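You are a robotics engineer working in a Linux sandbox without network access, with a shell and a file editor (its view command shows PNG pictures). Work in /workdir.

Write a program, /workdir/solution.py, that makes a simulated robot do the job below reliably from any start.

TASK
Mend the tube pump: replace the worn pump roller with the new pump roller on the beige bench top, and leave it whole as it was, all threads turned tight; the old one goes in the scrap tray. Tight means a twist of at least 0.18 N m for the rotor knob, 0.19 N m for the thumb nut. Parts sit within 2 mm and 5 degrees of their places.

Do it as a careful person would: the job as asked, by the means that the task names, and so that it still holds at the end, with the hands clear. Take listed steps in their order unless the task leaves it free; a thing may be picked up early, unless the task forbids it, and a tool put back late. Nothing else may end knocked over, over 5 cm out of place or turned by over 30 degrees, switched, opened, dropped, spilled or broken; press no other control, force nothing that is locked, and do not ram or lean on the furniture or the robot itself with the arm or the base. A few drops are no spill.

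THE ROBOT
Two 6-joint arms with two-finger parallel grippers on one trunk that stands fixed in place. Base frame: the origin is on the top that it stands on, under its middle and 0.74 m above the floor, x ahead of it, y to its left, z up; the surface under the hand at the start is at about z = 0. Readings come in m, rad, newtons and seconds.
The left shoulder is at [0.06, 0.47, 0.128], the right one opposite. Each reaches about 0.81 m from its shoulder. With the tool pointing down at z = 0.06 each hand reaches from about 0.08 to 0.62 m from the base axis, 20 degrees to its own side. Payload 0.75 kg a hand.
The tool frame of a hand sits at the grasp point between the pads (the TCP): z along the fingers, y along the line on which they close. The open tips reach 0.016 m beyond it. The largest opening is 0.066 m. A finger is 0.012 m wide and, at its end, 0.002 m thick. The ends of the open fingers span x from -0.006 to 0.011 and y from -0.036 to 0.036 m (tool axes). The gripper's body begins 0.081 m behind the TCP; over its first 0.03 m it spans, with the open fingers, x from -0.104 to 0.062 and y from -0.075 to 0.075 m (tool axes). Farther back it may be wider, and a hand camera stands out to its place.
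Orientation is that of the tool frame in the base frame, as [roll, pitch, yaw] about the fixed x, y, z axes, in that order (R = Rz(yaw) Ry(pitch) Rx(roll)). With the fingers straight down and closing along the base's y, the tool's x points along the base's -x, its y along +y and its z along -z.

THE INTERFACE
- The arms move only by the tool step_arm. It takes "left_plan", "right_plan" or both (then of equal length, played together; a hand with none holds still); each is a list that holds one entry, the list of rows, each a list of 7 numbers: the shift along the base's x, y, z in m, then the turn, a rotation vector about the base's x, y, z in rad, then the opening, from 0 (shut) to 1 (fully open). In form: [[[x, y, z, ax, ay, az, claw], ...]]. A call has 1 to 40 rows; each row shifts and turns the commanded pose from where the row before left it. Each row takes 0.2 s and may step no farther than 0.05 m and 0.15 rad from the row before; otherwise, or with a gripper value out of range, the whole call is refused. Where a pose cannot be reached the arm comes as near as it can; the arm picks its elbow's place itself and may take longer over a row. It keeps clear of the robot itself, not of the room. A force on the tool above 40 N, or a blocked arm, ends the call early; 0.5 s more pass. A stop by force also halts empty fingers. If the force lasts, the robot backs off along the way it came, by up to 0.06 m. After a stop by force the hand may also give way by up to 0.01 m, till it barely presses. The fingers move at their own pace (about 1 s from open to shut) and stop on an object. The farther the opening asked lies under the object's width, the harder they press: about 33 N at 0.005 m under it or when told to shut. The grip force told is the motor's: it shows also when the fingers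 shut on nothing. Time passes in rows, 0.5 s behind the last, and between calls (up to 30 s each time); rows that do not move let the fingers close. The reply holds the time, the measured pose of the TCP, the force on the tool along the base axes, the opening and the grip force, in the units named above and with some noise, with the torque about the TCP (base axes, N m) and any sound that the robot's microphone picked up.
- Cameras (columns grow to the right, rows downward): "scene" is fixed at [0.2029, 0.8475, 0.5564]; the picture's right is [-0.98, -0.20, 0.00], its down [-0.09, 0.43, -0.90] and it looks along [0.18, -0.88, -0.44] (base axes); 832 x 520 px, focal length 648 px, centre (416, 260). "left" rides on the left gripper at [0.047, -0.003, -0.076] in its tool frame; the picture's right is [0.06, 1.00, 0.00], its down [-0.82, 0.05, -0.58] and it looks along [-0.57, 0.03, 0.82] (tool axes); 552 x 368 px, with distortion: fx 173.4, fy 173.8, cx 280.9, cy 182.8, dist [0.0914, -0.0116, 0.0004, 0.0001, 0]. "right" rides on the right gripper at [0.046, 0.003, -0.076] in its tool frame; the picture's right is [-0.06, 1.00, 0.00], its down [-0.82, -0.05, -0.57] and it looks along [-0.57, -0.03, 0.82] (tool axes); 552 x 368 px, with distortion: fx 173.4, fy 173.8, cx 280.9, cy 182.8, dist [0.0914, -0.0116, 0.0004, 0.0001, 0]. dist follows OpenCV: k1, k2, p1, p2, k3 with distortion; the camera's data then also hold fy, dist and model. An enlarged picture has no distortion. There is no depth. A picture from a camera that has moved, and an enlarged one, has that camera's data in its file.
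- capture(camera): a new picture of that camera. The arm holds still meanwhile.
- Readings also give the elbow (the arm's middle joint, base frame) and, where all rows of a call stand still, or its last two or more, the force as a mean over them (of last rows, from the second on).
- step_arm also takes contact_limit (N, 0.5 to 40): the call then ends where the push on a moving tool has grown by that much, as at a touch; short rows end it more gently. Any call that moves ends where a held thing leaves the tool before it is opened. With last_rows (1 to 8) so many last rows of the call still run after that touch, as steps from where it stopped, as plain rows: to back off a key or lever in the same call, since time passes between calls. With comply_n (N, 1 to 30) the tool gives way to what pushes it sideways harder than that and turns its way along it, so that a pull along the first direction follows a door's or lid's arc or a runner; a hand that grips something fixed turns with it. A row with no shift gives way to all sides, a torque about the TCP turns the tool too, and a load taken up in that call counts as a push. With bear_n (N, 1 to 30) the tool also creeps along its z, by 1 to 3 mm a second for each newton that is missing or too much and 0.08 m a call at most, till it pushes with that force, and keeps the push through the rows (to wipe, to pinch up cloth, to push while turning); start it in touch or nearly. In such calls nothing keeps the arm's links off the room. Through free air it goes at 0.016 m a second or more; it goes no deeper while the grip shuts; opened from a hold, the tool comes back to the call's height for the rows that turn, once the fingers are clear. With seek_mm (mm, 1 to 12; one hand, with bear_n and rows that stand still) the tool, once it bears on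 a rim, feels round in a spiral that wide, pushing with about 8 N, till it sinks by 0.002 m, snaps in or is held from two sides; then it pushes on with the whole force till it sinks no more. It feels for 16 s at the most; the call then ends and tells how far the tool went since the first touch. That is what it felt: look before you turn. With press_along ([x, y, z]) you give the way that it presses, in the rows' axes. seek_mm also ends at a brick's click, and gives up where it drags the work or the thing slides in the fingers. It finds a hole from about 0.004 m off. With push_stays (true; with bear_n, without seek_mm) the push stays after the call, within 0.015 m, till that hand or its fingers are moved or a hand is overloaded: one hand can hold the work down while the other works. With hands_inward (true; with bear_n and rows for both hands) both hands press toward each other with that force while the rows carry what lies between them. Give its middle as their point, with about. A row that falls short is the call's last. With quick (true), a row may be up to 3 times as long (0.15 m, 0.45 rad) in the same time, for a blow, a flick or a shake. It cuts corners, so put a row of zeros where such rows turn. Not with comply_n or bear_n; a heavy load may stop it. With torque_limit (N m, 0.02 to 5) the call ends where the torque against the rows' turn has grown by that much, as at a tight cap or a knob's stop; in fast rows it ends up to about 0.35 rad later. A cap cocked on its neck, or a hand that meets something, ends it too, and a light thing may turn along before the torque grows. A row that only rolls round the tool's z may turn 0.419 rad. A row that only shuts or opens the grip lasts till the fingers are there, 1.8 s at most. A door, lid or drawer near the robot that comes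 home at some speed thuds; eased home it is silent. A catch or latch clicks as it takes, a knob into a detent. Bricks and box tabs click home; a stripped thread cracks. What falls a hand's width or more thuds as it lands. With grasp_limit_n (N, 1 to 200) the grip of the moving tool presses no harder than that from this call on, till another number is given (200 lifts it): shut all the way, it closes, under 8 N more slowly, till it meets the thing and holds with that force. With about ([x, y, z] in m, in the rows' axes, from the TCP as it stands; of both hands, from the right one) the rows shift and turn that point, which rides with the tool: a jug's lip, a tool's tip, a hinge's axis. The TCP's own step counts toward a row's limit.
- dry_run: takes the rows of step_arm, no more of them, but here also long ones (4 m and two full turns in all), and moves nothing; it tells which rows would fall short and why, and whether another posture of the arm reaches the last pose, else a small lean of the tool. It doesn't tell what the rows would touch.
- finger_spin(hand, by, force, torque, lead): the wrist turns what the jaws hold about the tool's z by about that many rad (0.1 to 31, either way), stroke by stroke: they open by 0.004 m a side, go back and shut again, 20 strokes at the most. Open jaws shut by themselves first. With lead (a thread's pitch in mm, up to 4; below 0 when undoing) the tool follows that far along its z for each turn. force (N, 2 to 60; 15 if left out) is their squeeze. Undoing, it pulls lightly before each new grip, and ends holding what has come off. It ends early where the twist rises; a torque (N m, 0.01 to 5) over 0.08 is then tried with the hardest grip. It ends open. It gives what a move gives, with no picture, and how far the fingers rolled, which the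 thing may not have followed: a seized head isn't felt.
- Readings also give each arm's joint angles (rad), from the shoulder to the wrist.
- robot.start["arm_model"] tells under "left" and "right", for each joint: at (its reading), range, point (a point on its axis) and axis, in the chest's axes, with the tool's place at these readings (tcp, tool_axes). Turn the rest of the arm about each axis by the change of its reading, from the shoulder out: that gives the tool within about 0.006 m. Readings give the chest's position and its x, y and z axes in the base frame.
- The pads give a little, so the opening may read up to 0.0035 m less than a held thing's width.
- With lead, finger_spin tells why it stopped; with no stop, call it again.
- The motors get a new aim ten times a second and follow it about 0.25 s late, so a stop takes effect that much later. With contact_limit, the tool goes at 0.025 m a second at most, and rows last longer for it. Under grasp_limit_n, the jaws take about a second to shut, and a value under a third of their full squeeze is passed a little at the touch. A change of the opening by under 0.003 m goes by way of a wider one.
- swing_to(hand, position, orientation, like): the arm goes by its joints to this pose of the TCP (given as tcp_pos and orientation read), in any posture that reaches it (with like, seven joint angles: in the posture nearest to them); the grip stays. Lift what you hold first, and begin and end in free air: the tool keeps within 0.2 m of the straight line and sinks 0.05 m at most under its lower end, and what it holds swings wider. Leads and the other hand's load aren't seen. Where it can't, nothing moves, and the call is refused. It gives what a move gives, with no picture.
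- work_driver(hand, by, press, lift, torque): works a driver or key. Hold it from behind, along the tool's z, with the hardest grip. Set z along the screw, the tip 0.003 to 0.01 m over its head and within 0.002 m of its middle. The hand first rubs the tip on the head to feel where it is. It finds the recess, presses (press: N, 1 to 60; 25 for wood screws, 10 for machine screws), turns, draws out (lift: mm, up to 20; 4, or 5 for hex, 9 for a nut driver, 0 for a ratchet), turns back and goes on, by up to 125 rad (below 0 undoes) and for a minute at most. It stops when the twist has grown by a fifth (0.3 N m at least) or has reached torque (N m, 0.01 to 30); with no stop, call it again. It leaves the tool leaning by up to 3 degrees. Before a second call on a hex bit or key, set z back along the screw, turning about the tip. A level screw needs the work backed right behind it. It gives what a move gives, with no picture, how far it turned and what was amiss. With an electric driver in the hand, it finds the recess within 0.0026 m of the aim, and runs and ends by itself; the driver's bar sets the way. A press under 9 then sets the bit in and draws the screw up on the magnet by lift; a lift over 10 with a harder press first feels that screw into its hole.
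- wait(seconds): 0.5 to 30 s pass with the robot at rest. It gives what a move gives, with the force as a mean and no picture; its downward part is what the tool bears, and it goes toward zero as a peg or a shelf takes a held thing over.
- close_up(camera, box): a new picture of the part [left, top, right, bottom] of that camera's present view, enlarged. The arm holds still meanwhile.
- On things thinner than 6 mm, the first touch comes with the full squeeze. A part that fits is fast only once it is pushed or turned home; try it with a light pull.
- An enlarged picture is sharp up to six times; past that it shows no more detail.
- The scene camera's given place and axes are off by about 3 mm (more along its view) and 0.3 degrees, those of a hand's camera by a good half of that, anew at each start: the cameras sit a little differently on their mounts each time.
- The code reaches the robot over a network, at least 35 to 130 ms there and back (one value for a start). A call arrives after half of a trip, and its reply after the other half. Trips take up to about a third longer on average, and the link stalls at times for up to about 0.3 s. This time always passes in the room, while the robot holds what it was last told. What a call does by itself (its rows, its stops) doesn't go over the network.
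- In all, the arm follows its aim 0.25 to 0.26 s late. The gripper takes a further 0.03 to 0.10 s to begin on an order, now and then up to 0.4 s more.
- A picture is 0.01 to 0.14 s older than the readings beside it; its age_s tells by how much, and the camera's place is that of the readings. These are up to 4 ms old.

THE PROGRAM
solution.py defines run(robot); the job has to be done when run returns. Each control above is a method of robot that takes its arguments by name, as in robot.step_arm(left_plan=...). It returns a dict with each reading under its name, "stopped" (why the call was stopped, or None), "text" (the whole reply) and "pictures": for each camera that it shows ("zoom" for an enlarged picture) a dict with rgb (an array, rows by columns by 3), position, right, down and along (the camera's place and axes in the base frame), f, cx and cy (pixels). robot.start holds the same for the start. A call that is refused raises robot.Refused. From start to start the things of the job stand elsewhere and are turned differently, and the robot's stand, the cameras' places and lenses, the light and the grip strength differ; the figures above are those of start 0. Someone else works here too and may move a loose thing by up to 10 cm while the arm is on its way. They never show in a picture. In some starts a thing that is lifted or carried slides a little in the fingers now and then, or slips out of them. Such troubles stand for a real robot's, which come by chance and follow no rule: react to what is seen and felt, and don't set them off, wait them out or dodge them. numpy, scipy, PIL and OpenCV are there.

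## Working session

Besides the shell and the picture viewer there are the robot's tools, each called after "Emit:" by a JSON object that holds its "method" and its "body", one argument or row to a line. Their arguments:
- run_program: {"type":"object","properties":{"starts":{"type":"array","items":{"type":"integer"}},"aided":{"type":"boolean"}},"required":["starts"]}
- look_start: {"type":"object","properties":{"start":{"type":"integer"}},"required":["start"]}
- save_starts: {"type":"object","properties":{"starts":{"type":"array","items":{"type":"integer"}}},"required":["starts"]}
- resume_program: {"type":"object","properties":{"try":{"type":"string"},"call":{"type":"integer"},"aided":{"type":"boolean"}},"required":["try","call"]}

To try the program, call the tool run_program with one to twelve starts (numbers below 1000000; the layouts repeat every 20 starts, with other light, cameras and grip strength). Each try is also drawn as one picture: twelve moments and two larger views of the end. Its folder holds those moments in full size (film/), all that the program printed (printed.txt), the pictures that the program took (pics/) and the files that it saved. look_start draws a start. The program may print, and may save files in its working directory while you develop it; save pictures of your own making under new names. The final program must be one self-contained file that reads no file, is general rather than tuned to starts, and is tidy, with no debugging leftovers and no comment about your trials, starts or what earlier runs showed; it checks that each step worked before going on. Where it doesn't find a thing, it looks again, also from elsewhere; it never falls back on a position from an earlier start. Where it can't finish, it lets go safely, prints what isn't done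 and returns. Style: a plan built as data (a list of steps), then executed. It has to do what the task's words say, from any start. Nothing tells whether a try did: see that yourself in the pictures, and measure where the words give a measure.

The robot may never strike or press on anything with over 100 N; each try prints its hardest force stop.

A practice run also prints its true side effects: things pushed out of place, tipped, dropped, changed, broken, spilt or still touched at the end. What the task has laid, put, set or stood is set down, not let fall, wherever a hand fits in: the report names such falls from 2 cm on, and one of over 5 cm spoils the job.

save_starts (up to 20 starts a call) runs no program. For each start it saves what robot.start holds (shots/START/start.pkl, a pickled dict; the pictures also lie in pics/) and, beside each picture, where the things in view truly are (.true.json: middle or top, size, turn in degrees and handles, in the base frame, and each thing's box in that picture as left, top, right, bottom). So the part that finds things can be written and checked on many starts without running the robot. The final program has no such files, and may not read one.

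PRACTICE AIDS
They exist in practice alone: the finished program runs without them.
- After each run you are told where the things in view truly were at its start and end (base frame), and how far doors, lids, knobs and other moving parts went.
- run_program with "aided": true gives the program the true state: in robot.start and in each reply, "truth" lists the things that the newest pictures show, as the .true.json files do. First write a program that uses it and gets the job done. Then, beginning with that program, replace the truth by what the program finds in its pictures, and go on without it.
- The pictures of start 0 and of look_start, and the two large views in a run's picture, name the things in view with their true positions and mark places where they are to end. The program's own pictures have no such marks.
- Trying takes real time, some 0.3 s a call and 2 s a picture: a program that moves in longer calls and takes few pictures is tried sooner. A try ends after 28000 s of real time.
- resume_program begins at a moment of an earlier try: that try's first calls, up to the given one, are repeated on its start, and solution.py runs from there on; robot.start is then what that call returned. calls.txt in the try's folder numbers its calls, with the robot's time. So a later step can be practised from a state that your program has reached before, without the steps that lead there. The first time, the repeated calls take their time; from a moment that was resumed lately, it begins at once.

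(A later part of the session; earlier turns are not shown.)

```bash
cd /workdir; cat dev/p1_geom.py dev/p2_vision.py
```

```text
from dataclasses import dataclass

import cv2
import numpy as np
from scipy.optimize import least_squares
from scipy.spatial.transform import Rotation

inv, norm = np.linalg.inv, np.linalg.norm
UP = np.array([0.0, 0.0, 1.0])


class Trouble(Exception):
    """A step did not work."""


# ---------------------------------------------------------------- geometry

def frame(place=(0, 0, 0), turn=(0, 0, 0)):
    """Pose matrix from a position and a rotation vector."""
    pose = np.eye(4)
    pose[:3, :3] = cv2.Rodrigues(np.array(turn, float))[0]
    pose[:3, 3] = place
    return pose


def upright(x, y, z=0.0, yaw=0.0):
    return frame((x, y, z), (0, 0, yaw))


def shifted(pose, shift):
    return frame(shift) @ pose


def at_height(pose, z):
    return shifted(pose, UP * (z - pose[2, 3]))


def apply(pose, points):
    return np.asarray(points, float) @ pose[:3, :3].T + pose[:3, 3]


def between(start, goal):
    """Shift and rotation vector, along the base axes, that lead from one pose to another."""
    turn = Rotation.from_matrix(goal[:3, :3] @ start[:3, :3].T).as_rotvec()
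    return goal[:3, 3] - start[:3, 3], turn


def heading(pose):
    return np.arctan2(pose[1, 0], pose[0, 0])


def tilt(pose):
    return np.arccos(np.clip(pose[2, 2], -1, 1))


def wrapped(angle, period=2 * np.pi):
    return (angle + period / 2) % period - period / 2


def pointing_down(place, yaw=0.0, lean=0.0):
    """Tool pose with the camera facing along `yaw`; `lean` tips the wrist to the camera's side."""
    return frame(place, (0, 0, yaw)) @ frame(turn=(0, -lean, 0)) @ np.diag([-1.0, 1, -1, 1])


def facing(tool):
    """The yaw along which a tool's camera faces."""
    return np.arctan2(-tool[0, 1], tool[1, 1])


def block(low, high, rounding=0.0):
    """Corner points of a box with rounded edges."""
    ways = np.array([(i, j, 3 - i - j) for i in range(4) for j in range(4 - i)], float)
    ways /= norm(ways, axis=1, keepdims=True)
    middle, half = np.add(low, high) / 2, np.subtract(high, low) / 2
    signs = [(x, y, z) for x in (-1, 1) for y in (-1, 1) for z in (-1, 1)]
    return np.vstack([middle + np.array(s) * (half - rounding + rounding * ways) for s in signs])


def ring(radius, z, x=0.0, y=0.0, count=48):
    angle = np.arange(count) * 2 * np.pi / count
    return np.c_[x + radius * np.cos(angle), y + radius * np.sin(angle), np.full(count, z)]


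def drum(radius, foot, top, bevel=0.0, x=0.0, y=0.0):
    """Corner points of an upright cylinder with bevelled rims."""
    rims = ((radius - bevel, foot), (radius, foot + bevel), (radius, top - bevel), (radius - bevel, top))
    return np.vstack([ring(r, z, x, y) for r, z in rims])


# ---------------------------------------------------------------- fitting outlines to pictures

BENCH_COLOUR = np.array([190.0, 178.0, 148.0])
FINGER_TIP = np.array([(0.01325, 0.0235, -0.02), (0.00835, 0.0016, 0.016), (0.00835, -0.0001, 0.016),
                       (-0.00167, -0.0001, 0.016), (-0.01115, 0.0025, -0.01)])
FINGER_BACK = np.array([(-0.024, 0.006, -0.045), (-0.024, 0.045, -0.045), (0.015, 0.045, -0.035)])


def tealness(rgb):
    return (rgb[..., 1] + rgb[..., 2] - 2 * rgb[..., 0]) / (rgb.sum(-1) + 30)


def redness(rgb):
    return (rgb[..., 0] - rgb[..., 1]) / (rgb.sum(-1) + 30)


def blueness(rgb):
    return rgb[..., 2] / (rgb.sum(-1) + 1)


def off_beige(rgb):
    """How far a colour's hue lies from the bench's."""
    return norm(rgb / (rgb.sum(-1, keepdims=True) + 1) - BENCH_COLOUR / BENCH_COLOUR.sum(), axis=-1)


def sample(image, pixels):
    grid = np.asarray(pixels, np.float32).reshape(len(pixels), -1, 2)
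    found = cv2.remap(image, grid, None, cv2.INTER_LINEAR, borderMode=cv2.BORDER_REPLICATE)
    return found.reshape(pixels.shape[:-1] + image.shape[2:])


class View:
    """An undistorted picture with the pose of its camera."""

    def __init__(self, picture, camera, gains):
        self.rgb = (picture["rgb"] * gains).astype(np.float32)
        self.height, self.width = self.rgb.shape[:2]
        self.focal = picture["f"]
        self.centre = np.array([picture["cx"], picture["cy"]]) - 0.5
        self.camera = camera
        self.hidden = np.zeros((self.height, self.width), np.uint8)

    def project(self, points):
        local = apply(inv(self.camera), points)
        return local[..., :2] / np.maximum(local[..., 2:], 0.005) * self.focal + self.centre

    def on_level(self, pixels, z):
        """Where the rays through these pixels meet the level z."""
        flat = (np.asarray(pixels, float) - self.centre) / self.focal
        rays = np.concatenate([flat, np.ones_like(flat[..., :1])], -1) @ self.camera[:3, :3].T
        return self.camera[:3, 3] + rays * (z - self.camera[2, 3]) / np.minimum(rays[..., 2:], -1e-3)

    def shows(self, pixels, margin=3):
        u, v = pixels[..., 0], pixels[..., 1]
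        inside = (u > margin) & (u < self.width - 1 - margin) & (v > margin) & (v < self.height - 1 - margin)
        rows, columns = np.clip(v, 0, self.height - 1).astype(int), np.clip(u, 0, self.width - 1).astype(int)
        return inside & (self.hidden[rows, columns] == 0)

    def cover(self, points, grow=0):
        """Mask of the pixels that a convex body takes up."""
        mask = np.zeros_like(self.hidden)
        hull = cv2.convexHull(np.clip(self.project(points), -5000, 5000).round().astype(np.int32))
        cv2.fillConvexPoly(mask, hull, 1)
        if grow:
            cv2.polylines(mask, [hull], True, int(grow > 0), 2 * abs(grow))
        return mask

    def hide(self, points, grow=4):
        self.hidden |= self.cover(points, grow)

    def outline(self, points, spacing=4.0):
        """Points along the silhouette of a convex body, with their outward normals in the picture."""
        pixels = self.project(points)
        first = cv2.convexHull(pixels.astype(np.float32), returnPoints=False)[:, 0]
        second = np.roll(first, -1)
        sides = pixels[second] - pixels[first]
        lengths = norm(sides, axis=1) + 1e-9
        marks = np.r_[0, np.cumsum(lengths)]
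        along = np.arange(0, min(marks[-1], 20000) - 1e-6, spacing)
        side = np.searchsorted(marks, along, side="right") - 1
        share = ((along - marks[side]) / lengths[side])[:, None]
        normals = np.c_[sides[side, 1], -sides[side, 0]] / lengths[side, None]
        return points[first[side]] * (1 - share) + points[second[side]] * share, normals


# Edge rules: from the colours just inside and just outside of an edge, how well it suits a body.

def teal_on_white(inner, outer):
    suits = (tealness(inner) > 0.12) & (tealness(outer) < tealness(inner) - 0.05)
    return (outer[..., 0] - inner[..., 0]) * suits


def white_on_teal(inner, outer):
    return teal_on_white(outer, inner)


def dark(inner, outer):
    return (outer.max(-1) - inner.max(-1)) * (inner.max(-1) < 125)


def orange(inner, outer):
    return 400 * (redness(inner) - redness(outer)) * (redness(inner) > 0.09)


def tinted(inner, outer):
    return 1200 * (np.minimum(blueness(inner), 0.34) - np.minimum(blueness(outer), 0.34))


def white(inner, outer):
    return 0.5 * (inner[..., 2] - outer[..., 2]) + 0.6 * tinted(inner, outer)


def find_edges(view, pixels, normals, rule, reach):
    """Offset along each normal to the best edge within reach, and that edge's strength."""
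    steps = np.arange(-reach - 4, reach + 4.1, 0.5)
    line = pixels[:, None] + normals[:, None] * steps[None, :, None]
    across = normals[:, None, ::-1] * (-1, 1)
    colours = sum(sample(view.rgb, line + k * across) for k in (-1, 0, 1)) / 3
    wide = rule(colours[:, :-8], colours[:, 8:])
    steps = steps[4:-4]
    sharp = norm(colours[:, 6:-2] - colours[:, 2:-6], axis=-1)
    score = np.sqrt(np.maximum(wide, 0) * sharp) * (1 - 0.4 * (steps / (reach + 2)) ** 2)
    best, row = np.argmax(score[:, 4:-4], axis=1) + 4, np.arange(len(pixels))
    near = best[:, None] + np.arange(-2, 3)
    peak = near[row, np.argmax(sharp[row[:, None], near], axis=1)]
    before, at, after = (sharp[row, peak + k] for k in (-2, 0, 2))
    fine = np.clip(0.5 * (before - after) / np.minimum(before - 2 * at + after, -1e-6), -0.6, 0.6)
    return steps[peak] + fine, wide[row, best]


def silhouette(bodies, joined=False, holes=()):
    """Edge source for convex bodies, each with its rule; joined bodies have no edges between them.

    A hole is given by its two rims, and shows where the one is seen through the other.
    """
    def source(view, pose):
        placed = [apply(pose, points) for points, _ in bodies]
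        covers = [view.cover(points, 2) for points in placed] if joined else []
        for index, (points, (_, rule)) in enumerate(zip(placed, bodies)):
            rim, normals = view.outline(points)
            pixels = view.project(rim)
            keep = view.shows(pixels)
            for cover in covers[:index] + covers[index + 1:]:
                keep &= sample(cover, pixels) == 0
            yield rim[keep], normals[keep], rule
        for rims in holes:
            for near, far in (rims, rims[::-1]):
                rim, normals = view.outline(apply(pose, near), 3)
                pixels = view.project(rim)
                keep = view.shows(pixels) & (sample(view.cover(apply(pose, far)), pixels) > 0)
                yield rim[keep], -normals[keep], bodies[0][1]
    return source


def finger_edges(gap):
    """Edge source for the two fingertips, in the tool's frame."""
    def source(view, pose):
        for side in (-1, 1):
            corners = apply(pose, (FINGER_TIP + (0, gap / 2, 0)) * (1, side, 1))
            pixels = view.project(corners)
            for first, low, high in ((0, 0.5, 0.9), (2, 0.15, 0.85), (3, 0.1, 0.6)):
                way = pixels[first + 1] - pixels[first]
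                normal = side * np.array([-way[1], way[0]]) / norm(way)
                share = np.linspace(low, high, 16)[:, None]
                yield corners[first] + share * (corners[first + 1] - corners[first]), np.tile(normal, (16, 1)), dark
    return source


class Fit:
    """A body's pose, refined until its edges lie on those in the pictures.

    `freedom` holds how far the pose may be off along and about its own axes. `share` is the part
    of the visible outline that was found in place, `count` the number of those edge points.
    """

    def __init__(self, views, source, pose, freedom, reaches=(8, 5, 3, 2), strength=14):
        freedom = np.maximum(freedom, 1e-7)
        self.pose, self.share, self.count = pose, 0.0, 0
        change = np.zeros(6)
        for reach in reaches:
            slopes, offsets, total = [np.zeros((0, 6))], [np.zeros(0)], 0
            for view in views:
                for points, normals, rule in source(view, self.pose):
                    if len(points):
                        offset, found = find_edges(view, view.project(points), normals, rule, reach)
                        slopes.append(self._slopes(view, points, normals)[found > strength])
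                        offsets.append(offset[found > strength])
                        total += len(points)
            slopes, offsets, step = np.vstack(slopes), np.concatenate(offsets), np.zeros(6)
            for width in np.linspace(reach, 0.3 + reach / 8, 6):
                weights = 1 / (1 + ((offsets - slopes @ step) / width) ** 2) ** 2
                stiffness = slopes.T @ (slopes * weights[:, None]) + np.diag(freedom ** -2.0)
                step = np.linalg.solve(stiffness, slopes.T @ (weights * offsets) - change / freedom ** 2)
            change += step
            self.pose = self.pose @ frame(step[:3], step[3:])
            self.count = int(np.sum(abs(offsets - slopes @ step) < 1.2))
            self.share = self.count / max(total, 1)

    def _slopes(self, view, points, normals):
        """How far each edge point moves along its normal as the pose changes."""
        local = apply(inv(view.camera), points)
        flat = local[:, :2] / local[:, 2:]
        pull = np.c_[normals, -np.sum(normals * flat, axis=1)] * view.focal / local[:, 2:]
        pull = pull @ view.camera[:3, :3].T @ self.pose[:3, :3]
        return np.c_[pull, np.cross(apply(inv(self.pose), points), pull)]
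```

```bash
cd /workdir; cat dev/p3_arm.py
```

```text
# ---------------------------------------------------------------- the arms

JOINTS = [0, 1, 3, 4, 5, 6]
WIDEST = 0.066
WRIST = 0.2
REACH = 0.598


def camera_of(picture):
    pose = frame(picture["position"])
    pose[:3, :3] = Rotation.from_matrix(np.array([picture[k] for k in ("right", "down", "along")]).T).as_matrix()
    return pose


class Arm:
    """One arm with its camera. Poses are true ones: the readings, corrected by what the camera saw."""

    def __init__(self, robot, readings, side):
        self.robot, self.readings, self.side = robot, readings, side
        model, chest = robot.start["arm_model"][side], np.array(robot.start["chest position"])
        self.rest, self.limits = np.array(model["at"])[JOINTS], np.array(model["range"])[JOINTS]
        self.axes = np.array(model["axis"])[JOINTS]
        self.axes /= norm(self.axes, axis=1, keepdims=True)
        self.pivots = np.array(model["point"])[JOINTS] + chest
        self.rest_pose = frame(np.array(model["tcp"]) + chest)
        self.rest_pose[:3, :3] = Rotation.from_matrix(np.array(model["tool_axes"]).T).as_matrix()
        self.shoulder = self.pivots[1]
        self.lens = {k: v for k, v in robot.start["pictures"][side].items() if k != "rgb"}
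        self.size = robot.start["pictures"][side]["rgb"].shape[1::-1]
        self.given_mount = inv(self.read_pose) @ camera_of(self.lens)
        self.mount = self.given_mount
        self.offsets = np.zeros(6)
        self.gains = np.ones(3)
        self.claw = 1.0
        self.roll_axis = -UP
        self.sign = np.sign(self.shoulder[1])
        self.home = pointing_down((0.15, self.sign * 0.35, 0.32))

    # -- readings and kinematics

    def reading(self, name):
        return np.array(self.readings[f"{self.side}_{name}"])

    @property
    def joints(self):
        return self.reading("joint angles")[JOINTS]

    @property
    def gap(self):
        return float(self.reading("finger_gap"))

    @property
    def force(self):
        return self.reading("ft_force")

    @property
    def twist(self):
        """The torque with which the hand drives a thread in."""
        return -float(self.reading("torque") @ self.read_pose[:3, 2])

    @property
    def read_pose(self):
        pose = frame(self.reading("tcp_pos"))
        pose[:3, :3] = Rotation.from_euler("xyz", self.reading("orientation")).as_matrix()
        return pose

    @property
    def pose(self):
        return self.correction(self.joints, self.offsets) @ self.read_pose

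    def correction(self, joints, offsets):
        return self.forward(joints + offsets)[0] @ inv(self.forward(joints)[0])

    def forward(self, joints):
        """Tool pose and Jacobian at these joint angles."""
        carried, axes, pivots = np.eye(4), [], []
        for axis, pivot, angle in zip(self.axes, self.pivots, joints - self.rest):
            axes.append(carried[:3, :3] @ axis)
            pivots.append(apply(carried, pivot))
            turn = frame(turn=axis * angle)
            turn[:3, 3] = pivot - turn[:3, :3] @ pivot
            carried = carried @ turn
        pose = carried @ self.rest_pose
        return pose, np.c_[np.cross(axes, pose[:3, 3] - np.array(pivots)), axes].T

    def solve(self, pose, near=None):
        """Joint readings at which the tool truly has this pose, or None."""
        joints = self.rest.copy() if near is None else near + self.offsets
        for _ in range(40 if self.stretch(pose) < REACH + 0.004 else 0):
            now, jacobian = self.forward(joints)
            error = np.concatenate(between(now, pose))
            if norm(error) < 2e-5:
                joints = wrapped(joints - self.offsets)
                inside = np.all((joints > self.limits[:, 0] + 0.08) & (joints < self.limits[:, 1] - 0.08))
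                return joints if inside else None
            step = jacobian.T @ np.linalg.solve(jacobian @ jacobian.T + 1e-5 * np.eye(6), error)
            joints += step / max(1, abs(step).max() / 0.5)
        return None

    def stretch(self, pose):
        return norm(apply(pose, (0, 0, -WRIST)) - self.shoulder)

    def within_reach(self, pose):
        """The pose, leant toward the shoulder as far as the arm's length asks for."""
        pose = pose.copy()
        for _ in range(150):
            if self.stretch(pose) < REACH:
                break
            hinge = np.cross(self.shoulder - pose[:3, 3], pose[:3, 2])
            pose[:3, :3] = frame(turn=0.005 * hinge / norm(hinge))[:3, :3] @ pose[:3, :3]
        return pose

    # -- moving

    def call(self, control, **arguments):
        reply = getattr(self.robot, control)(**arguments)
        self.readings.update({k: v for k, v in reply.items() if k.startswith(("left_", "right_"))})
        return reply

    def rows(self, shift, turn=(0, 0, 0), pace=0.045):
        count = int(max(1, np.ceil(norm(shift) / pace), np.ceil(norm(turn) / 0.145)))
        return [[*(np.r_[shift, turn] / count).tolist(), self.claw]] * count

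    def play(self, rows, **options):
        """Run rows and keep track of the commanded roll axis. False if they were cut short."""
        for first in range(0, len(rows), 40):
            reply = self.call("step_arm", **{f"{self.side}_plan": [rows[first:first + 40]]}, **options)
            if reply["stopped"] or "out of reach" in reply["text"]:
                if "on the row's line" not in reply["text"]:
                    self.roll_axis = self.read_pose[:3, 2]
                return False
            for row in rows[first:first + 40]:
                self.roll_axis = frame(turn=row[3:6])[:3, :3] @ self.roll_axis
        return True

    def roll(self, angle, pace=0.41, rise=0.0, **options):
        """Turn the last joint alone; a positive angle drives a thread in."""
        count = int(max(1, np.ceil(abs(angle) / pace)))
        return self.play([[0, 0, rise / count, *(self.roll_axis * angle / count).tolist(), self.claw]] * count, **options)

    def nudge(self, shift, turn=(0, 0, 0), pace=0.02, **options):
        return self.play(self.rows(shift, turn, pace), **options)

    def travel(self, *goals, pace=0.03):
        """Along straight lines through these poses, rolling the way that the wrist allows."""
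        route = [self.joints]
        for goal in goals:
            start, end = route[-1], self.solve(self.within_reach(goal))
            if end is None:
                raise Trouble(f"the {self.side} arm cannot reach {goal[:3, 3].round(3)}")
            origin = self.forward(start + self.offsets)[0]
            shift, turn = between(origin, goal)
            count = int(max(norm(shift) / pace, norm(turn) / 0.135, abs(end - start)[5] / 0.2)) + 1
            for share in np.arange(1, count + 1) / count:
                guess = start + share * (end - start)
                pose = self.forward(guess + self.offsets)[0]
                pose[:3, 3] = origin[:3, 3] + share * shift
                joints = self.solve(self.within_reach(pose), guess)
                route.append(guess if joints is None else joints)
        poses = [self.forward(joints)[0] for joints in route]
        return self.play([row for pair in zip(poses, poses[1:]) for row in self.rows(*between(*pair))])

    def correction_step(self, pose, point):
        """Shift and turn that bring `point` of the tool to where it is at this pose.

        The last two millimetres sideways are made by tipping the wrist, whose steps are finer than the arm's.
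        """
        now = self.pose
        miss, turn = apply(pose, point) - apply(now, point), between(now, pose)[1]
        if norm(turn[:2]) > 0.02 or norm(miss[:2]) > 0.002:
            return between(now, pose)
        lever = apply(now, point) - apply(now, (0, 0, -WRIST))
        tip = np.cross(lever, miss * (1, 1, 0)) / (lever @ lever) * (norm(miss[:2]) > 0.00025)
        return UP * (miss - np.cross(tip, lever))[2] + np.cross(tip, now[:3, 2] * WRIST), tip + UP * turn[2]

    def settle(self, pose, point=(0, 0, 0), slack=0.0006, slack_z=0.0015, slack_yaw=0.05, tries=6):
        """Correct the command until `point` of the tool is where it is at this pose, unless something is in the way."""
        owed = np.zeros(3)
        for attempt in range(tries + 1):
            now = self.pose
            miss, turn = apply(pose, point) - apply(now, point), between(now, pose)[1]
            if norm(miss[:2]) < slack and abs(miss[2]) < slack_z and norm(turn[:2]) < 0.025 and abs(turn[2]) < slack_yaw:
                return True
            if norm(owed) > 0.006 and norm(self.force) > 10:
                self.nudge(-owed)
                return False
            if attempt < tries:
                shift, turn = self.correction_step(pose, point)
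                self.nudge(shift, turn)
                owed += shift - between(now, self.pose)[0]
        return norm(miss) < 3 * max(slack, slack_z)

    def set_gap(self, gap, **options):
        self.claw = float(np.clip(gap / WIDEST, 0, 1))
        return self.nudge((0, 0, 0), **options)

    # -- looking

    def raw_pixels(self, points):
        local = apply(inv(self.pose @ self.mount), points)
        flat = np.clip(local[:, :2] / np.maximum(local[:, 2:], 0.01), -1.6, 1.6)
        square = np.sum(flat ** 2, axis=1, keepdims=True)
        k1, k2 = self.lens.get("dist", (0, 0))[:2]
        return flat * (1 + k1 * square + k2 * square ** 2) * self.lens["f"] + (self.lens["cx"], self.lens["cy"])

    def shoot(self, points=None, margin=12):
        """A picture enlarged to just hold these points, or of the whole view, with the readings that go with it."""
        size = np.array(self.size)
        low, high = np.zeros(2), size
        if points is not None:
            pixels = np.clip(self.raw_pixels(points), 0, size)
            span = size * np.clip(np.max((np.ptp(pixels, axis=0) + 2 * margin) / size), 1 / 5, 1)
            low = np.clip((pixels.min(0) + pixels.max(0) - span) / 2, 0, size - span)
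            high = low + span
        reply = self.call("close_up", camera=self.side, box=[int(round(v)) for v in (*low, *high)])
        return reply["pictures"]["zoom"], self.joints, self.gap

    def develop(self, shot):
        """The view that a shot gives with the present calibration."""
        picture, joints, gap = shot
        read_pose = camera_of(picture) @ inv(self.given_mount)
        tool = self.correction(joints, self.offsets) @ read_pose
        view = View(picture, tool @ self.mount, self.gains)
        view.tool, view.read_pose, view.joints = tool, read_pose, joints
        for side in (-1, 1):
            view.hide(apply(tool, (np.vstack([FINGER_TIP, FINGER_BACK]) + (0, gap / 2, 0)) * (1, side, 1)))
        return view

    def look(self, points=None, margin=12):
        return self.develop(self.shoot(points, margin))

    def calibrate_colours(self, shots):
        """The colour balance, from the beige of the bench."""
        pixels = np.vstack([picture["rgb"][:150:3, ::3].reshape(-1, 3) for picture, _, _ in shots]).astype(float)
        pixels = pixels[pixels.sum(1) > 200]
        for width in (0.035, 0.02):
            self.gains = BENCH_COLOUR / np.median(pixels[off_beige(pixels * self.gains) < width], axis=0)

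    def calibrate_mount(self):
        """The camera's place on the hand, from the fingertips in its picture."""
        view = self.look(apply(self.pose, [(0.016, -0.045, 0.016), (-0.012, 0.045, 0)]))
        fit = Fit([view], finger_edges(self.gap), view.tool, [0.004] * 3 + [0] * 3, (30, 20, 10, 5, 3), 40)
        if fit.share > 0.6:
            self.mount = inv(fit.pose) @ view.camera
        return fit.share > 0.6


def calibrate_joints(sightings, pump):
    """The arms' joint offsets and the pump's place from sightings (arm, view, pump in the camera's frame)."""
    arms = list({arm: None for arm, _, _ in sightings})
    usual = np.radians([1, 1, 1, 3, 3, 3])

    def misfit(values):
        errors = [values[3:] / np.tile(usual, len(arms))]
        for arm, view, seen in sightings:
            offsets = values[3:].reshape(-1, 6)[arms.index(arm)]
            camera = arm.correction(view.joints, offsets) @ view.read_pose @ arm.mount
            shift, turn = between(camera, upright(values[0], values[1], 0, values[2]) @ inv(seen))
            errors += [shift / 0.001, turn / 0.004]
        return np.concatenate(errors)

    values = least_squares(misfit, np.r_[pump[:2, 3], heading(pump), np.zeros(6 * len(arms))], loss="soft_l1").x
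    for arm, offsets in zip(arms, values[3:].reshape(-1, 6)):
        arm.offsets = offsets
    return upright(values[0], values[1], 0, values[2])
```

```bash
cd /workdir; cat dev/p4_bench.py dev/p5_parts.py
```

```text
# ---------------------------------------------------------------- the pump, the tray and the bench

CELL = 0.004
CELLS = np.stack(np.meshgrid(np.arange(-0.12, 0.66, CELL), np.arange(-0.52, 0.52, CELL), indexing="ij"), -1)
PLATE = block((-0.064, -0.05, 0.066), (0.064, 0.046, 0.072), 0.002)
CLAMPS = [block((x - 0.0075, -0.048, 0.071), (x + 0.0075, -0.038, 0.089), 0.001) for x in (-0.0315, 0.0315)]
PUMP_EDGES = silhouette([(PLATE, teal_on_white)] + [(clamp, white_on_teal) for clamp in CLAMPS])
PUMP_PRISMS = [(0, 0, (0.07, 0.065), 0, 0.072), (0, 0, (0, 0), 0.036, 0.085), (0, 0, (0, 0), 0.004, 0.119),
               *[(side * 0.05, 0, (0, 0), 0.006, 0.119) for side in (-1, 1)],
               *[(side * 0.016, 0.009, (0, 0), 0.009, 0.1) for side in (-1, 1)]]
TRAY_HALF, TRAY_FLOOR, TRAY_RIM = np.array([0.055, 0.04]), 0.004, 0.028


def from_above(view, z):
    """The picture's colours on the bench grid at the level z, and which cells it shows."""
    pixels = view.project(np.dstack([CELLS, np.full(CELLS.shape[:2], z)]))
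    return sample(view.rgb, pixels), view.shows(pixels)


def outside(points, pose, half):
    """Signed distance of points from an upright rectangle, seen from above."""
    beyond = abs((points[..., :2] - pose[:2, 3]) @ pose[:2, :2]) - half
    return norm(np.maximum(beyond, 0), axis=-1) + np.minimum(beyond.max(-1), 0)


def match_rectangle(evidence, half):
    """The upright pose at which a rectangle has most evidence just inside and least just outside."""
    around = np.stack(np.meshgrid(*[np.arange(-24, 25) * CELL] * 2, indexing="ij"), -1)
    best = (-np.inf, None)
    for yaw in np.radians(np.arange(0, 180, 5)):
        distance = outside(around, upright(0, 0, 0, yaw), half)
        inner, outer = (distance < -0.001) & (distance > -0.014), (distance > 0.002) & (distance < 0.012)
        score = cv2.filter2D(evidence, -1, inner / inner.sum() - outer / outer.sum(), borderType=cv2.BORDER_CONSTANT)
        if score.max() > best[0]:
            best = (score.max(), upright(*CELLS.reshape(-1, 2)[score.argmax()], 0, yaw))
    return best


def fit_pump(view, guess):
    return Fit([view], PUMP_EDGES, guess, [0.003] * 3 + [0.006] * 3, (12, 8, 4, 2), 22)


def find_pump(view):
    """How well the view shows the pump's teal plate, and a fit of it; the white clamps mark its front."""
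    colours, seen = from_above(view, 0.072)
    blue = (colours[..., 2] - colours[..., 1]) / (colours.sum(-1) + 30) > 0.07
    teal = np.clip(tealness(colours) / 0.08 - 1.0, 0, 1) * ~blue
    match, middle = match_rectangle((teal - 0.5) * seen, (0.064, 0.048))
    fits = [Fit([view], PUMP_EDGES, middle @ upright(0, 0, 0, yaw) @ frame((0, 0.002, 0)),
                [0.01] * 3 + [0.05] * 3, (12, 10, 6, 4, 3, 2), 22) for yaw in (0, np.pi)]
    spots = [(x, -0.043, 0.089) for x in (-0.0315, 0.0315)]
    return match, max(fits, key=lambda fit: sample(view.rgb, view.project(apply(fit.pose, spots))).min(-1).sum())


def find_tray(view):
    """How well the view shows the red tray, and its pose."""
    colours, seen = from_above(view, TRAY_RIM - 0.004)
    red = np.clip(redness(colours) / 0.1 - 1.2, 0, 1)
    return match_rectangle((red - 0.5) * seen, TRAY_HALF)


def bare_bench(view):
    """The cells of the bench grid that the view shows to be empty."""
    colours, seen = from_above(view, 0.0)
    return seen & (off_beige(colours) < 0.022) & (colours.sum(-1) > 0.45 * BENCH_COLOUR.sum())

# ---------------------------------------------------------------- the parts

PITCH = 0.001


@dataclass
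class Kind:
    """What a sort of part looks like, and how it is gripped and fitted. Heights count from its foot."""
    edges: object
    prisms: list      # the room it takes up: half length, half width, radius of the corners, top
    hold: float       # the height at which it is gripped
    pad: tuple        # the point of the tool that meets it there
    width: float      # its width between the pads
    stroke: float     # how far it goes down its pins or its thread
    threaded: bool = False
    keyed: bool = False

    @property
    def radius(self):
        return max(np.hypot(x, y) + radius for x, y, radius, _ in self.prisms)

    @property
    def height(self):
        return max(top for *_, top in self.prisms)

    def grip(self, yaw, lean=0.0):
        return pointing_down((0, 0, self.hold), yaw, lean) @ frame(-np.array(self.pad))

    def bounds(self, pose, margin=0.0):
        return apply(pose, drum(self.radius + margin, 0, self.height))


NUT = Kind(silhouette([(drum(0.0065, 0, 0.033, 0.0005), dark), (drum(0.0128, 0.032, 0.044, 0.001), dark)], True),
           [(0, 0, 0.013, 0.044)], 0.038, (0, 0, 0), 0.0256, 0.007, threaded=True)
KNOB = Kind(silhouette([(drum(0.0066, 0, 0.009), orange), (drum(0.014, 0.008, 0.02, 0.001), orange)], True),
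            [(0, 0, 0.014, 0.02)], 0.014, (0, 0, 0.002), 0.028, 0.007, threaded=True)
GUARD = Kind(silhouette([(drum(0.021, 0.005, 0.034), dark)]),
             [(0.062, 0.04, 0, 0.005), (0, 0, 0.021, 0.034)], 0.018, (0.003, 0, 0.009), 0.042, 0.012, keyed=True)
DISC = Kind(silhouette([(drum(0.027, 0, 0.005), dark)]),
            [(0, 0, 0.027, 0.005), (0, 0, 0.011, 0.013)], 0.009, (0.003, 0, 0.0135), 0.022, 0.02, keyed=True)
ROLLER = Kind(silhouette([(drum(0.009, 0, 0.022, 0.0005), white)]),
              [(0, 0, 0.009, 0.022)], 0.015, (0.003, 0, 0.012), 0.018, 0.027)
WORN_ROLLER = Kind(silhouette([(drum(0.009, 0, 0.022, 0.0005), dark)]),
                   [(0, 0, 0.009, 0.022)], 0.015, (0.003, 0, 0.012), 0.018, 0.027)


@dataclass(eq=False)
class Part:
    name: str
    kind: Kind
    seat: np.ndarray          # its pose on the pump
    place: str = "seat"       # seat, bench, hand, tray or lost
    pose: np.ndarray = None   # its pose off the pump; in the hand, in the tool's frame


def hand_points(gap):
    """Points on the underside of a hand (fingers, rail, camera and rear housing), in the tool's frame."""
    points = []
    for z, low, high, thick in ((0.016, -0.002, 0.008, 0.002), (0.007, -0.005, 0.009, 0.007), (-0.002, -0.008, 0.011, 0.012),
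                                (-0.02, -0.015, 0.016, 0.022), (-0.04, -0.025, 0.025, 0.028), (-0.06, -0.025, 0.025, 0.03)):
        points += [(x, side * (gap / 2 + y), z) for x in (low, high) for y in np.linspace(0, thick, 4) for side in (-1, 1)]
    for low, high, half, z in ((-0.03, 0.03, 0.075, -0.077), (0.03, 0.068, 0.022, -0.07), (-0.115, -0.03, 0.026, -0.098)):
        points += [(x, y, z) for x in np.arange(low, high + 0.003, 0.0095) for y in np.linspace(-half, half, int(half / 0.005))]
    return np.array(points)
```

```bash
cd /workdir; cat dev/p6_job.py
```

```text
# ---------------------------------------------------------------- the job

YAWS = np.radians(np.arange(-180, 180, 15))
LOOKOUT = 0.32
PLAY = 0.011
FULL_STROKE = 2.85


class Job:
    """What is known of the bench and the parts, and the steps that change it."""

    def __init__(self, robot):
        readings = dict(robot.start)
        self.arms = [Arm(robot, readings, side) for side in ("right", "left")]
        self.pump = self.tray = self.room = None
        front = upright(0, -0.0185, 0.076)
        self.parts = {part.name: part for part in (
            Part("left nut", NUT, upright(-0.05, 0, 0.112)), Part("right nut", NUT, upright(0.05, 0, 0.112)),
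            Part("guard", GUARD, upright(0, 0, 0.107)), Part("knob", KNOB, upright(0, 0, 0.112)),
            Part("disc", DISC, upright(0, 0, 0.099)), Part("worn roller", WORN_ROLLER, front),
            Part("new roller", ROLLER, front, "lost"))}

    # -- looking round

    def survey(self, arm):
        """Shots of the bench from above all that stands on it."""
        self.make_way_for(arm)
        shots = []
        for x in (0.38, 0.28, 0.18, 0.08):
            arm.travel(at_height(arm.pose, LOOKOUT), pointing_down((x, arm.sign * 0.18, LOOKOUT)))
            shots.append(arm.shoot())
        return shots

    def look_round(self):
        """Calibrate both arms, find the pump and the tray, and map the bench."""
        shots = []
        for arm in self.arms:
            self.make_way_for(arm)
            arm.travel(arm.home)
            arm.calibrate_mount()
            taken = self.survey(arm)
            arm.calibrate_colours(taken)
            shots += [(arm, shot) for shot in taken]
        found = [find_pump(arm.develop(shot)) for arm, shot in shots]
        guess = max(found, key=lambda option: option[0] * option[1].count)[1].pose
        sightings = []
        for arm in self.arms[::-1]:
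            self.make_way_for(arm)
            for x, y, z, yaw in ((0.07, -0.04, 0.22, 0), (0.06, -0.03, 0.2, 0.4)):
                place = apply(upright(*guess[:2, 3], 0, heading(guess)), (-arm.sign * x, y, z))
                tool = pointing_down(place, heading(guess) + np.pi / 2 + arm.sign * yaw)
                arm.travel(at_height(tool, arm.pose[2, 3]), tool)
                view = arm.look(apply(guess, PLATE), 25)
                fit = find_pump(view)[1]
                if fit.count < 100:
                    raise Trouble("the pump was not found")
                sightings.append((arm, view, inv(view.camera) @ fit.pose))
        self.pump = calibrate_joints(sightings, fit.pose)
        views = [arm.develop(shot) for arm, shot in shots]
        self.tray = max(map(find_tray, views), key=lambda option: option[0])[1]
        self.find_roller(views)
        self.map_bench(views)

    def map_bench(self, views):
        """For each cell of the bench, the distance to the nearest thing that is not part of the job."""
        free = np.any([bare_bench(view) for view in views], axis=0).astype(np.uint8)
        free = cv2.morphologyEx(free, cv2.MORPH_OPEN, np.ones((3, 3)))
        for pose, half, radius, _ in self.obstacles():
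            free |= outside(CELLS, pose, half) < radius + 0.016
        free |= outside(CELLS, self.tray, TRAY_HALF) < 0
        self.room = CELL * (cv2.distanceTransform(free, cv2.DIST_L2, 5) - cv2.distanceTransform(1 - free, cv2.DIST_L2, 5))

    def room_at(self, points):
        return sample(self.room, (points[:, 1::-1] - CELLS[0, 0, ::-1]) / CELL)

    def pose_of(self, part):
        return self.pump @ part.seat if part.place == "seat" else part.pose

    def obstacles(self, ignore=None):
        """The things of the job as upright prisms: pose, half sides, radius of the corners, top."""
        prisms = [(self.pump @ frame((x, y, 0)), half, radius, top) for x, y, half, radius, top in PUMP_PRISMS]
        for axis, side in ((0, -1), (0, 1), (1, -1), (1, 1)):
            wall = np.eye(2)[axis] * TRAY_HALF
            prisms.append((self.tray @ upright(*side * wall), TRAY_HALF - wall, 0.002, TRAY_RIM))
        for part in self.parts.values():
            if part is not ignore and part.place in ("seat", "bench"):
                pose = self.pose_of(part)
                prisms += [(pose, (x, y), radius, pose[2, 3] + top) for x, y, radius, top in part.kind.prisms]
        return prisms

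    def refit_pump(self, arm):
        fit = fit_pump(arm.look(apply(self.pump, PLATE)), self.pump)
        if fit.count < 70:
            raise Trouble("the pump is not where it was")
        self.pump = fit.pose

    def refit_loose(self, arm, part):
        view = arm.look(part.kind.bounds(part.pose, 0.012))
        fit = Fit([view], part.kind.edges, part.pose, [0.004, 0.004, 0.0005, 0.005, 0.005, 0.03 * part.kind.keyed], (25, 12, 6, 3, 2))
        if fit.share > 0.6:
            part.pose = fit.pose

    def refit_held(self, arm, part):
        view = arm.look(part.kind.bounds(arm.pose @ part.pose, 0.006))
        fit = Fit([view], part.kind.edges, view.tool @ part.pose, [0.003, 0.003, 0.002, 0.03, 0.03, 0.03 * part.kind.keyed], (25, 12, 6, 3, 2))
        if fit.share > 0.6:
            part.pose = inv(view.tool) @ fit.pose

    # -- choosing and going

    def strain(self, arm, tool, part, lift, margin):
        """How awkward a pose of the hand is: near things, leant, or at the end of the arm's reach."""
        joints, stretch = arm.solve(tool), arm.stretch(shifted(tool, UP * lift))
        if joints is None or abs(joints[5]) > FULL_STROKE or stretch > REACH + 0.004:
            return np.inf
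        points = apply(tool, hand_points(part.kind.width + PLAY))
        gaps = [np.min(np.maximum(outside(points, pose, half) - radius, points[:, 2] - top))
                for pose, half, radius, top in self.obstacles(part)]
        gaps.append(np.min(self.room_at(points) + np.maximum(points[:, 2] - 0.03, 0) / 3))
        gaps.append(norm(np.linspace(arm.shoulder[:2], tool[:2, 3], 30), axis=1).min() - 0.08)
        crowding = np.sum(np.maximum(1 - np.array(gaps) / margin, 0) ** 2)
        leaning = 1 + tool[2, 2]
        return crowding + 6 * leaning + 0.6 * (max(stretch - 0.55, 0) / 0.05) ** 2 + 0.2 * stretch + 0.01 * joints[5] ** 2

    def strains(self, arm, part, pose, grips):
        """The strain of each grip on the part at this pose. On the pump, the camera is best at the front."""
        tools = [pose @ grip for grip in grips]
        if pose[2, 3] < 0.05:
            return np.array([self.strain(arm, tool, part, 0.01, 0.02) for tool in tools])
        return np.array([self.strain(arm, tool, part, part.kind.stroke + 0.005, 0.005)
                         + 0.15 * (1 - np.sin(facing(tool) - heading(self.pump))) for tool in tools])

    def choose_grip(self, part, goal=None):
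        """The arm and the grip that suit the part where it is and where it is to go."""
        options = []
        for arm in self.arms:
            for lean in (0,) if part.kind.threaded else (0, 0.25, -0.25):
                grips = [part.kind.grip(yaw, lean) for yaw in YAWS]
                strains = self.strains(arm, part, self.pose_of(part), grips)
                if goal is not None:
                    there = self.strains(arm, part, goal, grips)
                    strains += there if part.kind.keyed else there.min()
                options.append((strains.min(), arm, grips[strains.argmin()]))
        strain, arm, grip = min(options, key=lambda option: option[0])
        if strain == np.inf:
            raise Trouble(f"no hand reaches the {part.name}")
        return arm, grip

    def easiest_turn(self, arm, part, goal):
        """The goal of a held part, turned about its axis as suits the hand best, and the strain of that."""
        strains = self.strains(arm, part, goal, [upright(0, 0, 0, yaw) @ inv(part.pose) for yaw in YAWS])
        return goal @ upright(0, 0, 0, YAWS[strains.argmin()]), strains.min()

    def parking_spot(self, arm, part):
        """A pose on free bench near the pump that the arm can bring the held part to."""
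        cells = CELLS[::2, ::2].reshape(-1, 2)
        room = np.min([self.room_at(cells)] + [outside(cells, pose, half) - radius for pose, half, radius, _ in self.obstacles()], axis=0)
        room = np.min([room, norm(cells, axis=1) - 0.1, outside(cells, self.tray, TRAY_HALF)], axis=0)
        out = norm(cells - arm.shoulder[:2], axis=1)
        merit = np.minimum(room - part.kind.radius, 0.07) - 0.1 * norm(cells - self.pump[:2, 3], axis=1) - 0.3 * np.maximum(abs(out - 0.34) - 0.08, 0)
        for _ in range(6):
            cell = cells[merit.argmax()]
            spot, strain = self.easiest_turn(arm, part, upright(*cell))
            if strain < 1.5:
                return spot
            merit[norm(cells - cell, axis=1) < 0.04] = -1
        raise Trouble(f"there is no room for the {part.name}")

    def make_way_for(self, arm):
        for other in self.arms:
            if other is not arm and norm(between(other.pose, other.home)[0]) > 0.04:
                other.travel(at_height(other.pose, LOOKOUT), other.home)

    def hover(self, arm, tool, hang=0.016):
        """Go up, across and to rest above a pose; `hang` is how far the fingers or their load reach below the TCP."""
        self.make_way_for(arm)
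        here = arm.pose
        level = max(top for *_, top in self.obstacles()) + hang + 0.014
        way = np.linspace(here[:3, 3], tool[:3, 3], 20)
        crossing = np.clip(0.28 - 3 * self.room_at(way).min(), level, LOOKOUT)
        arm.travel(at_height(here, max(crossing, here[2, 3])), at_height(tool, crossing), at_height(tool, level))

    # -- handling

    def close_on(self, arm, part, force):
        arm.set_gap(0, grasp_limit_n=force)
        if not -0.0045 < arm.gap - part.kind.width < 0.002:
            raise Trouble(f"the fingers missed the {part.name}")

    def unscrew(self, arm, part):
        """Turn the part off its thread stroke by stroke; a light pull tells when it is free."""
        seat, turns = self.pose_of(part), 0.0
        while turns < part.kind.stroke / PITCH + 4:
            arm.roll(arm.joints[5] + FULL_STROKE)
            raised = shifted(seat, UP * min(turns * PITCH, part.kind.stroke))
            arm.settle(raised @ part.kind.grip(facing(inv(seat) @ arm.pose)), slack=0.0009, slack_z=0.002, tries=4)
            self.close_on(arm, part, 11 if turns else 22)
            grip, start = inv(raised) @ arm.pose, arm.joints[5]
            arm.roll(start - FULL_STROKE, rise=PITCH)
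            turns += (arm.joints[5] - start) / (2 * np.pi)
            if turns > self.test_from(part) and self.comes_up(arm):
                return grip
            arm.set_gap(part.kind.width + PLAY)
        raise Trouble(f"the {part.name} does not come off")

    def comes_up(self, arm):
        """Whether a light pull lifts what the hand holds; if not, the pull is taken back."""
        start, weight, pulled = arm.pose[2, 3], arm.force[2], 0.0
        while pulled < 0.014 and arm.force[2] > min(weight, 0) - 6:
            arm.nudge(UP * 0.002)
            pulled += 0.002
            if arm.pose[2, 3] > start + 0.003:
                return True
        arm.nudge(-UP * pulled)
        return False

    def pick(self, part, goal=None):
        """Take the part from its seat or from the bench. Returns the arm that holds it."""
        arm, grip = self.choose_grip(part, goal)
        self.make_way_for(arm)
        arm.claw = min(1.0, (part.kind.width + (PLAY if part.place == "seat" else 0.02)) / WIDEST)
        self.hover(arm, self.pose_of(part) @ grip)
        if part.place == "seat":
            self.refit_pump(arm)
        else:
            arm.travel(shifted(part.pose @ grip, UP * (part.kind.height - part.kind.hold + 0.03)))
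            self.refit_loose(arm, part)
        tool = self.pose_of(part) @ grip
        above = shifted(tool, UP * (part.kind.height - part.kind.hold + 0.02 - part.kind.pad[2]))
        arm.travel(above)
        arm.settle(above, part.kind.pad, 0.002, 0.003)
        self.peek(arm, part)
        arm.travel(shifted(tool, UP * 0.003), pace=0.01)
        if part.place == "seat" and part.kind.threaded:
            grip = self.unscrew(arm, part)
            self.close_on(arm, part, 22)
        else:
            arm.settle(tool, part.kind.pad, slack_z=0.001, slack_yaw=0.02)
            self.peek(arm, part)
            self.close_on(arm, part, 22)
            grip = inv(self.pose_of(part)) @ arm.pose
        held = inv(grip)
        part.place, part.pose = "hand", shifted(held, (0, -apply(held, (0, 0, part.kind.hold))[1], 0))
        arm.travel(shifted(arm.pose, UP * (part.kind.stroke + 0.012)), pace=0.006)
        self.refit_held(arm, part)
        return arm

    def lower(self, arm, part, goal, step=0.002):
        """Step down over the goal until the held part rests on something. Returns its height above the goal."""
        foot, free, owed = part.pose[:3, 3], arm.force[2], 0.0
        while True:
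            height = (arm.pose @ part.pose)[2, 3] - goal[2, 3]
            if arm.force[2] > free + 4.5 or owed > 0.008 or height < -0.008:
                return height
            free = min(free + 0.5, arm.force[2])
            arm.nudge(*arm.correction_step(shifted(goal, UP * (height - step)) @ inv(part.pose), foot))
            owed = max(0.0, owed + step + (arm.pose @ part.pose)[2, 3] - goal[2, 3] - height)

    def let_go(self, arm, part, place):
        part.place, part.pose = place, arm.pose @ part.pose
        arm.nudge(UP * 0.001)
        arm.set_gap(part.kind.width + PLAY)
        arm.travel(shifted(arm.pose, UP * (part.kind.height - part.kind.hold + 0.03)), pace=0.01)

    def set_down(self, arm, part, spot, place="bench"):
        self.hover(arm, spot @ inv(part.pose), norm(part.pose[:3, 3]))
        arm.travel(shifted(spot, UP * 0.04) @ inv(part.pose))
        self.refit_held(arm, part)
        above = shifted(spot, UP * 0.008) @ inv(part.pose)
        arm.travel(above, pace=0.012)
        arm.settle(above, part.pose[:3, 3], 0.002, 0.003)
        self.lower(arm, part, spot)
        self.let_go(arm, part, place)
        part.pose = upright(*part.pose[:3, 3], heading(part.pose))
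        self.refit_loose(arm, part)

    # -- the steps of the plan

    def take_off(self, name):
        part = self.parts[name]
        arm = self.pick(part)
        self.set_down(arm, part, self.parking_spot(arm, part))

    def scrap(self, name):
        part = self.parts[name]
        arm = self.pick(part, shifted(self.tray, UP * TRAY_FLOOR))
        self.set_down(arm, part, self.easiest_turn(arm, part, shifted(self.tray, UP * TRAY_FLOOR))[0], "tray")
```

```bash
cd /workdir; cat dev/hook.py dev/x2.py dev/lib.py
```

```text
# ======== dev only ========
import pickle, os, time
np.set_printoptions(suppress=True, linewidth=200, precision=4)
class Spy:
    def __init__(s, robot, n=0): s._r=robot; s.start=robot.start; s.Refused=robot.Refused; s.n=n; s.log=[]; s.truth=robot.start.get('truth')
    def __getattr__(s, name):
        def f(**k):
            t0=time.time(); r=getattr(s._r,name)(**k); s.n+=1; r['wall']=time.time()-t0; s.t=r.get('t',getattr(s,'__dict__').get('t',0))
            if r.get('truth'): s.truth=r['truth']
            if name=='step_arm' and (extra(r) or r['stopped']): print('   !',s.n,r['stopped'],extra(r))
            s.log.append((s.n,name,k,{a:b for a,b in r.items() if a!='pictures'})); return r
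        return f
def mm(v): return np.round(np.array(v)*1000,1).tolist()
def dg(v): return np.round(np.degrees(v),1).tolist()
def show(T): return f'{mm(T[:3,3])} tilt {dg(T[:2,2])} yaw {dg(heading(T))}'
def extra(r): return ' | '.join(l for l in r['text'].split('\n') if not l.startswith(('left_','right_','left joints allow','right joints allow','chest','t:','stops so far')))
def state(name,obj,robot):
    G=globals()
    class P(pickle.Pickler):
        def persistent_id(s,o):
            if o is robot: return 'robot'
            if isinstance(o,Kind): return next(k for k in G if G[k] is o)
            n=getattr(o,'__name__',None)
            if isinstance(n,str) and G.get(n) is o and getattr(o,'__module__','')==__name__: return n
    P(open(f'state_{name}.pkl','wb')).dump((robot.n,obj)); print('STATE',name,'call',robot.n)
def restore(path,robot):
    G=globals()
    class U(pickle.Unpickler):
        def persistent_load(s,i): return robot if i=='robot' else G[i]
    robot.n,obj=U(open(path,'rb')).load(); return obj
VIEWS=[]; FITS=[]
_shoot=Arm.shoot
def _spy_shoot(self,*a,**k):
    shot=_shoot(self,*a,**k); v=self.develop(shot); shot[0]['index']=len(VIEWS)
    VIEWS.append(dict(side=self.side,camera=v.camera,tool=v.tool,read_pose=v.read_pose,joints=v.joints,gap=self.gap,gains=self.gains.copy(),f=v.focal,centre=v.centre,n=self.robot.n,truth=self.robot.truth,mount=self.mount,offsets=self.offsets.copy(),pic={a:b for a,b in shot[0].items() if a!='rgb'}))
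    return shot
Arm.shoot=_spy_shoot
def overlay(v,source,pose,colour,im=None):
    if im is None: im=cv2.resize(np.clip(v.rgb,0,255).astype(np.uint8),None,fx=2,fy=2,interpolation=cv2.INTER_CUBIC)
    for pts,n,r in source(v,pose):
        for p in (v.project(pts) if len(pts) else []): cv2.circle(im,(int(p[0]*2+1),int(p[1]*2+1)),1,colour,-1)
    return im
def load_views(run):
    import glob
    out=[]
    for d,f in zip(pickle.load(open(run+'/views.pkl','rb')),sorted(glob.glob(run+'/pics/*_zoom.png'),key=lambda f:int(os.path.basename(f).split('_')[0]))):
        v=View(dict(rgb=cv2.imread(f)[...,::-1],f=d['f'],cx=d['centre'][0]+.5,cy=d['centre'][1]+.5),d['camera'],d['gains'])
        for k in d:
            if k not in('centre',): setattr(v,k,d[k])
        for side in (-1,1): v.hide(apply(v.tool,(np.vstack([FINGER_TIP,FINGER_BACK])+(0,d['gap']/2,0))*(1,side,1)))
        v.file=f; v.shot=(dict(d.get('pic',{}),rgb=cv2.imread(f)[...,::-1]),d['joints'],d['gap']); out.append(v)
    return out
def montage(ims,path,cols=3,scale=1):
    ims=[cv2.resize(np.clip(i,0,255).astype(np.uint8),None,fx=scale,fy=scale,interpolation=cv2.INTER_AREA) for i in ims]
    ims+= [ims[0]*0]*(-len(ims)%cols); cv2.imwrite(path,np.vstack([np.hstack(ims[i:i+cols]) for i in range(0,len(ims),cols)])[...,::-1])
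TRUE={'left nut':'thumb nut','right nut':'thumb nut','guard':'pump guard','knob':'rotor knob','disc':'rotor disc','worn roller':'worn pump roller','new roller':'pump roller'}
ROBOT=[None]; DEPTH=[0]
def brief(x):
    if isinstance(x,Part): return x.name
    if isinstance(x,Arm): return x.side
    if isinstance(x,np.ndarray): return show(x) if x.shape==(4,4) else str(x)
    if isinstance(x,tuple): return ' '.join(brief(i) for i in x)
    if isinstance(x,list): return '..'
    if isinstance(x,float): return f'{x:.4f}'
    return str(x)
def trace(cls,name):
    f=getattr(cls,name)
    def g(self,*a,**k):
        r=ROBOT[0]; n=r.n if r else 0; out='?'
        try:
            out=f(self,*a,**k); return out
        except Exception as e: out=f'RAISED {type(e).__name__} {e}'; raise
        finally:
            arm=self if isinstance(self,Arm) else next((x for x in a if isinstance(x,Arm)),None)
            if r: print(f'[{n}-{r.n} t{r.__dict__.get("t",0):.0f}] {name}({" ".join(brief(x) for x in a if isinstance(x,(Part,Arm,str)))})',brief(out) if out is not None else '',*([f'F{arm.force.round(0).tolist()} gap {arm.gap*1000:.1f}'] if arm else []))
    setattr(cls,name,g)
_fit=Fit.__init__
def _spy_fit(self,views,source,pose,*a,**k):
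    _fit(self,views,source,pose,*a,**k)
    import sys; who=sys._getframe(1).f_code.co_name
    if ROBOT[0] and who not in('find_pump','<listcomp>','<genexpr>'):
        d=inv(pose)@self.pose; i=len(VIEWS)-1; VIEWS[-1].setdefault('fits',[]).append((who,pose,self.pose))
        print(f'      v{i} {who} {self.share:.2f}/{self.count} moved {mm(d[:3,3]+d[:3,2]*.11*(who=="fit_pump")-UP*.11*(who=="fit_pump"))} {dg(between(np.eye(4),d)[1])}')
Fit.__init__=_spy_fit

import builtins,traceback
def dev_run(robot,body):
    robot=Spy(robot); ROBOT[0]=robot; out=open('trace.txt','w',buffering=1)
    globals()['print']=lambda *a,**k: builtins.print(*a,**k,file=out)
    try: body(robot)
    except Exception: t=traceback.format_exc(); out.write(t); builtins.print(t[-400:])
    finally: pickle.dump(robot.log,open('log.pkl','wb')); pickle.dump(VIEWS,open('views.pkl','wb'))
def find_roller(self,views):
    t=[t for v in VIEWS for t in (v['truth'] or []) if t['name']=='pump roller' and t['centre'][2]<.03][0]
    p=self.parts['new roller']; p.place='bench'; p.pose=upright(*t['centre'][:2])
Job.find_roller=find_roller
Job.test_from=lambda s,p: 5 if p.kind is NUT else 2
Job.peek=lambda s,a,p: (a.look(p.kind.bounds(s.pose_of(p),.012)) if p.kind is not NUT else None)
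for n in 'choose_grip parking_spot close_on comes_up unscrew lower pick set_down'.split(): trace(Job,n)
def body(robot):
    job=Job(robot); job.look_round()
    for n in('left nut','right nut','guard','knob','disc'):
        job.take_off(n); state(n.replace(' ','_'),job,robot)
    job.scrap('worn roller'); state('scrap',job,robot)
    job.pick(job.parts['new roller'],job.pump@job.parts['new roller'].seat); state('new',job,robot)
def run(robot): dev_run(robot,body)
import glob
for f in sorted(glob.glob('/workdir/dev/p[0-9]_*.py'))+['/workdir/dev/hook.py']: exec(compile(open(f).read(),f,'exec'))
```

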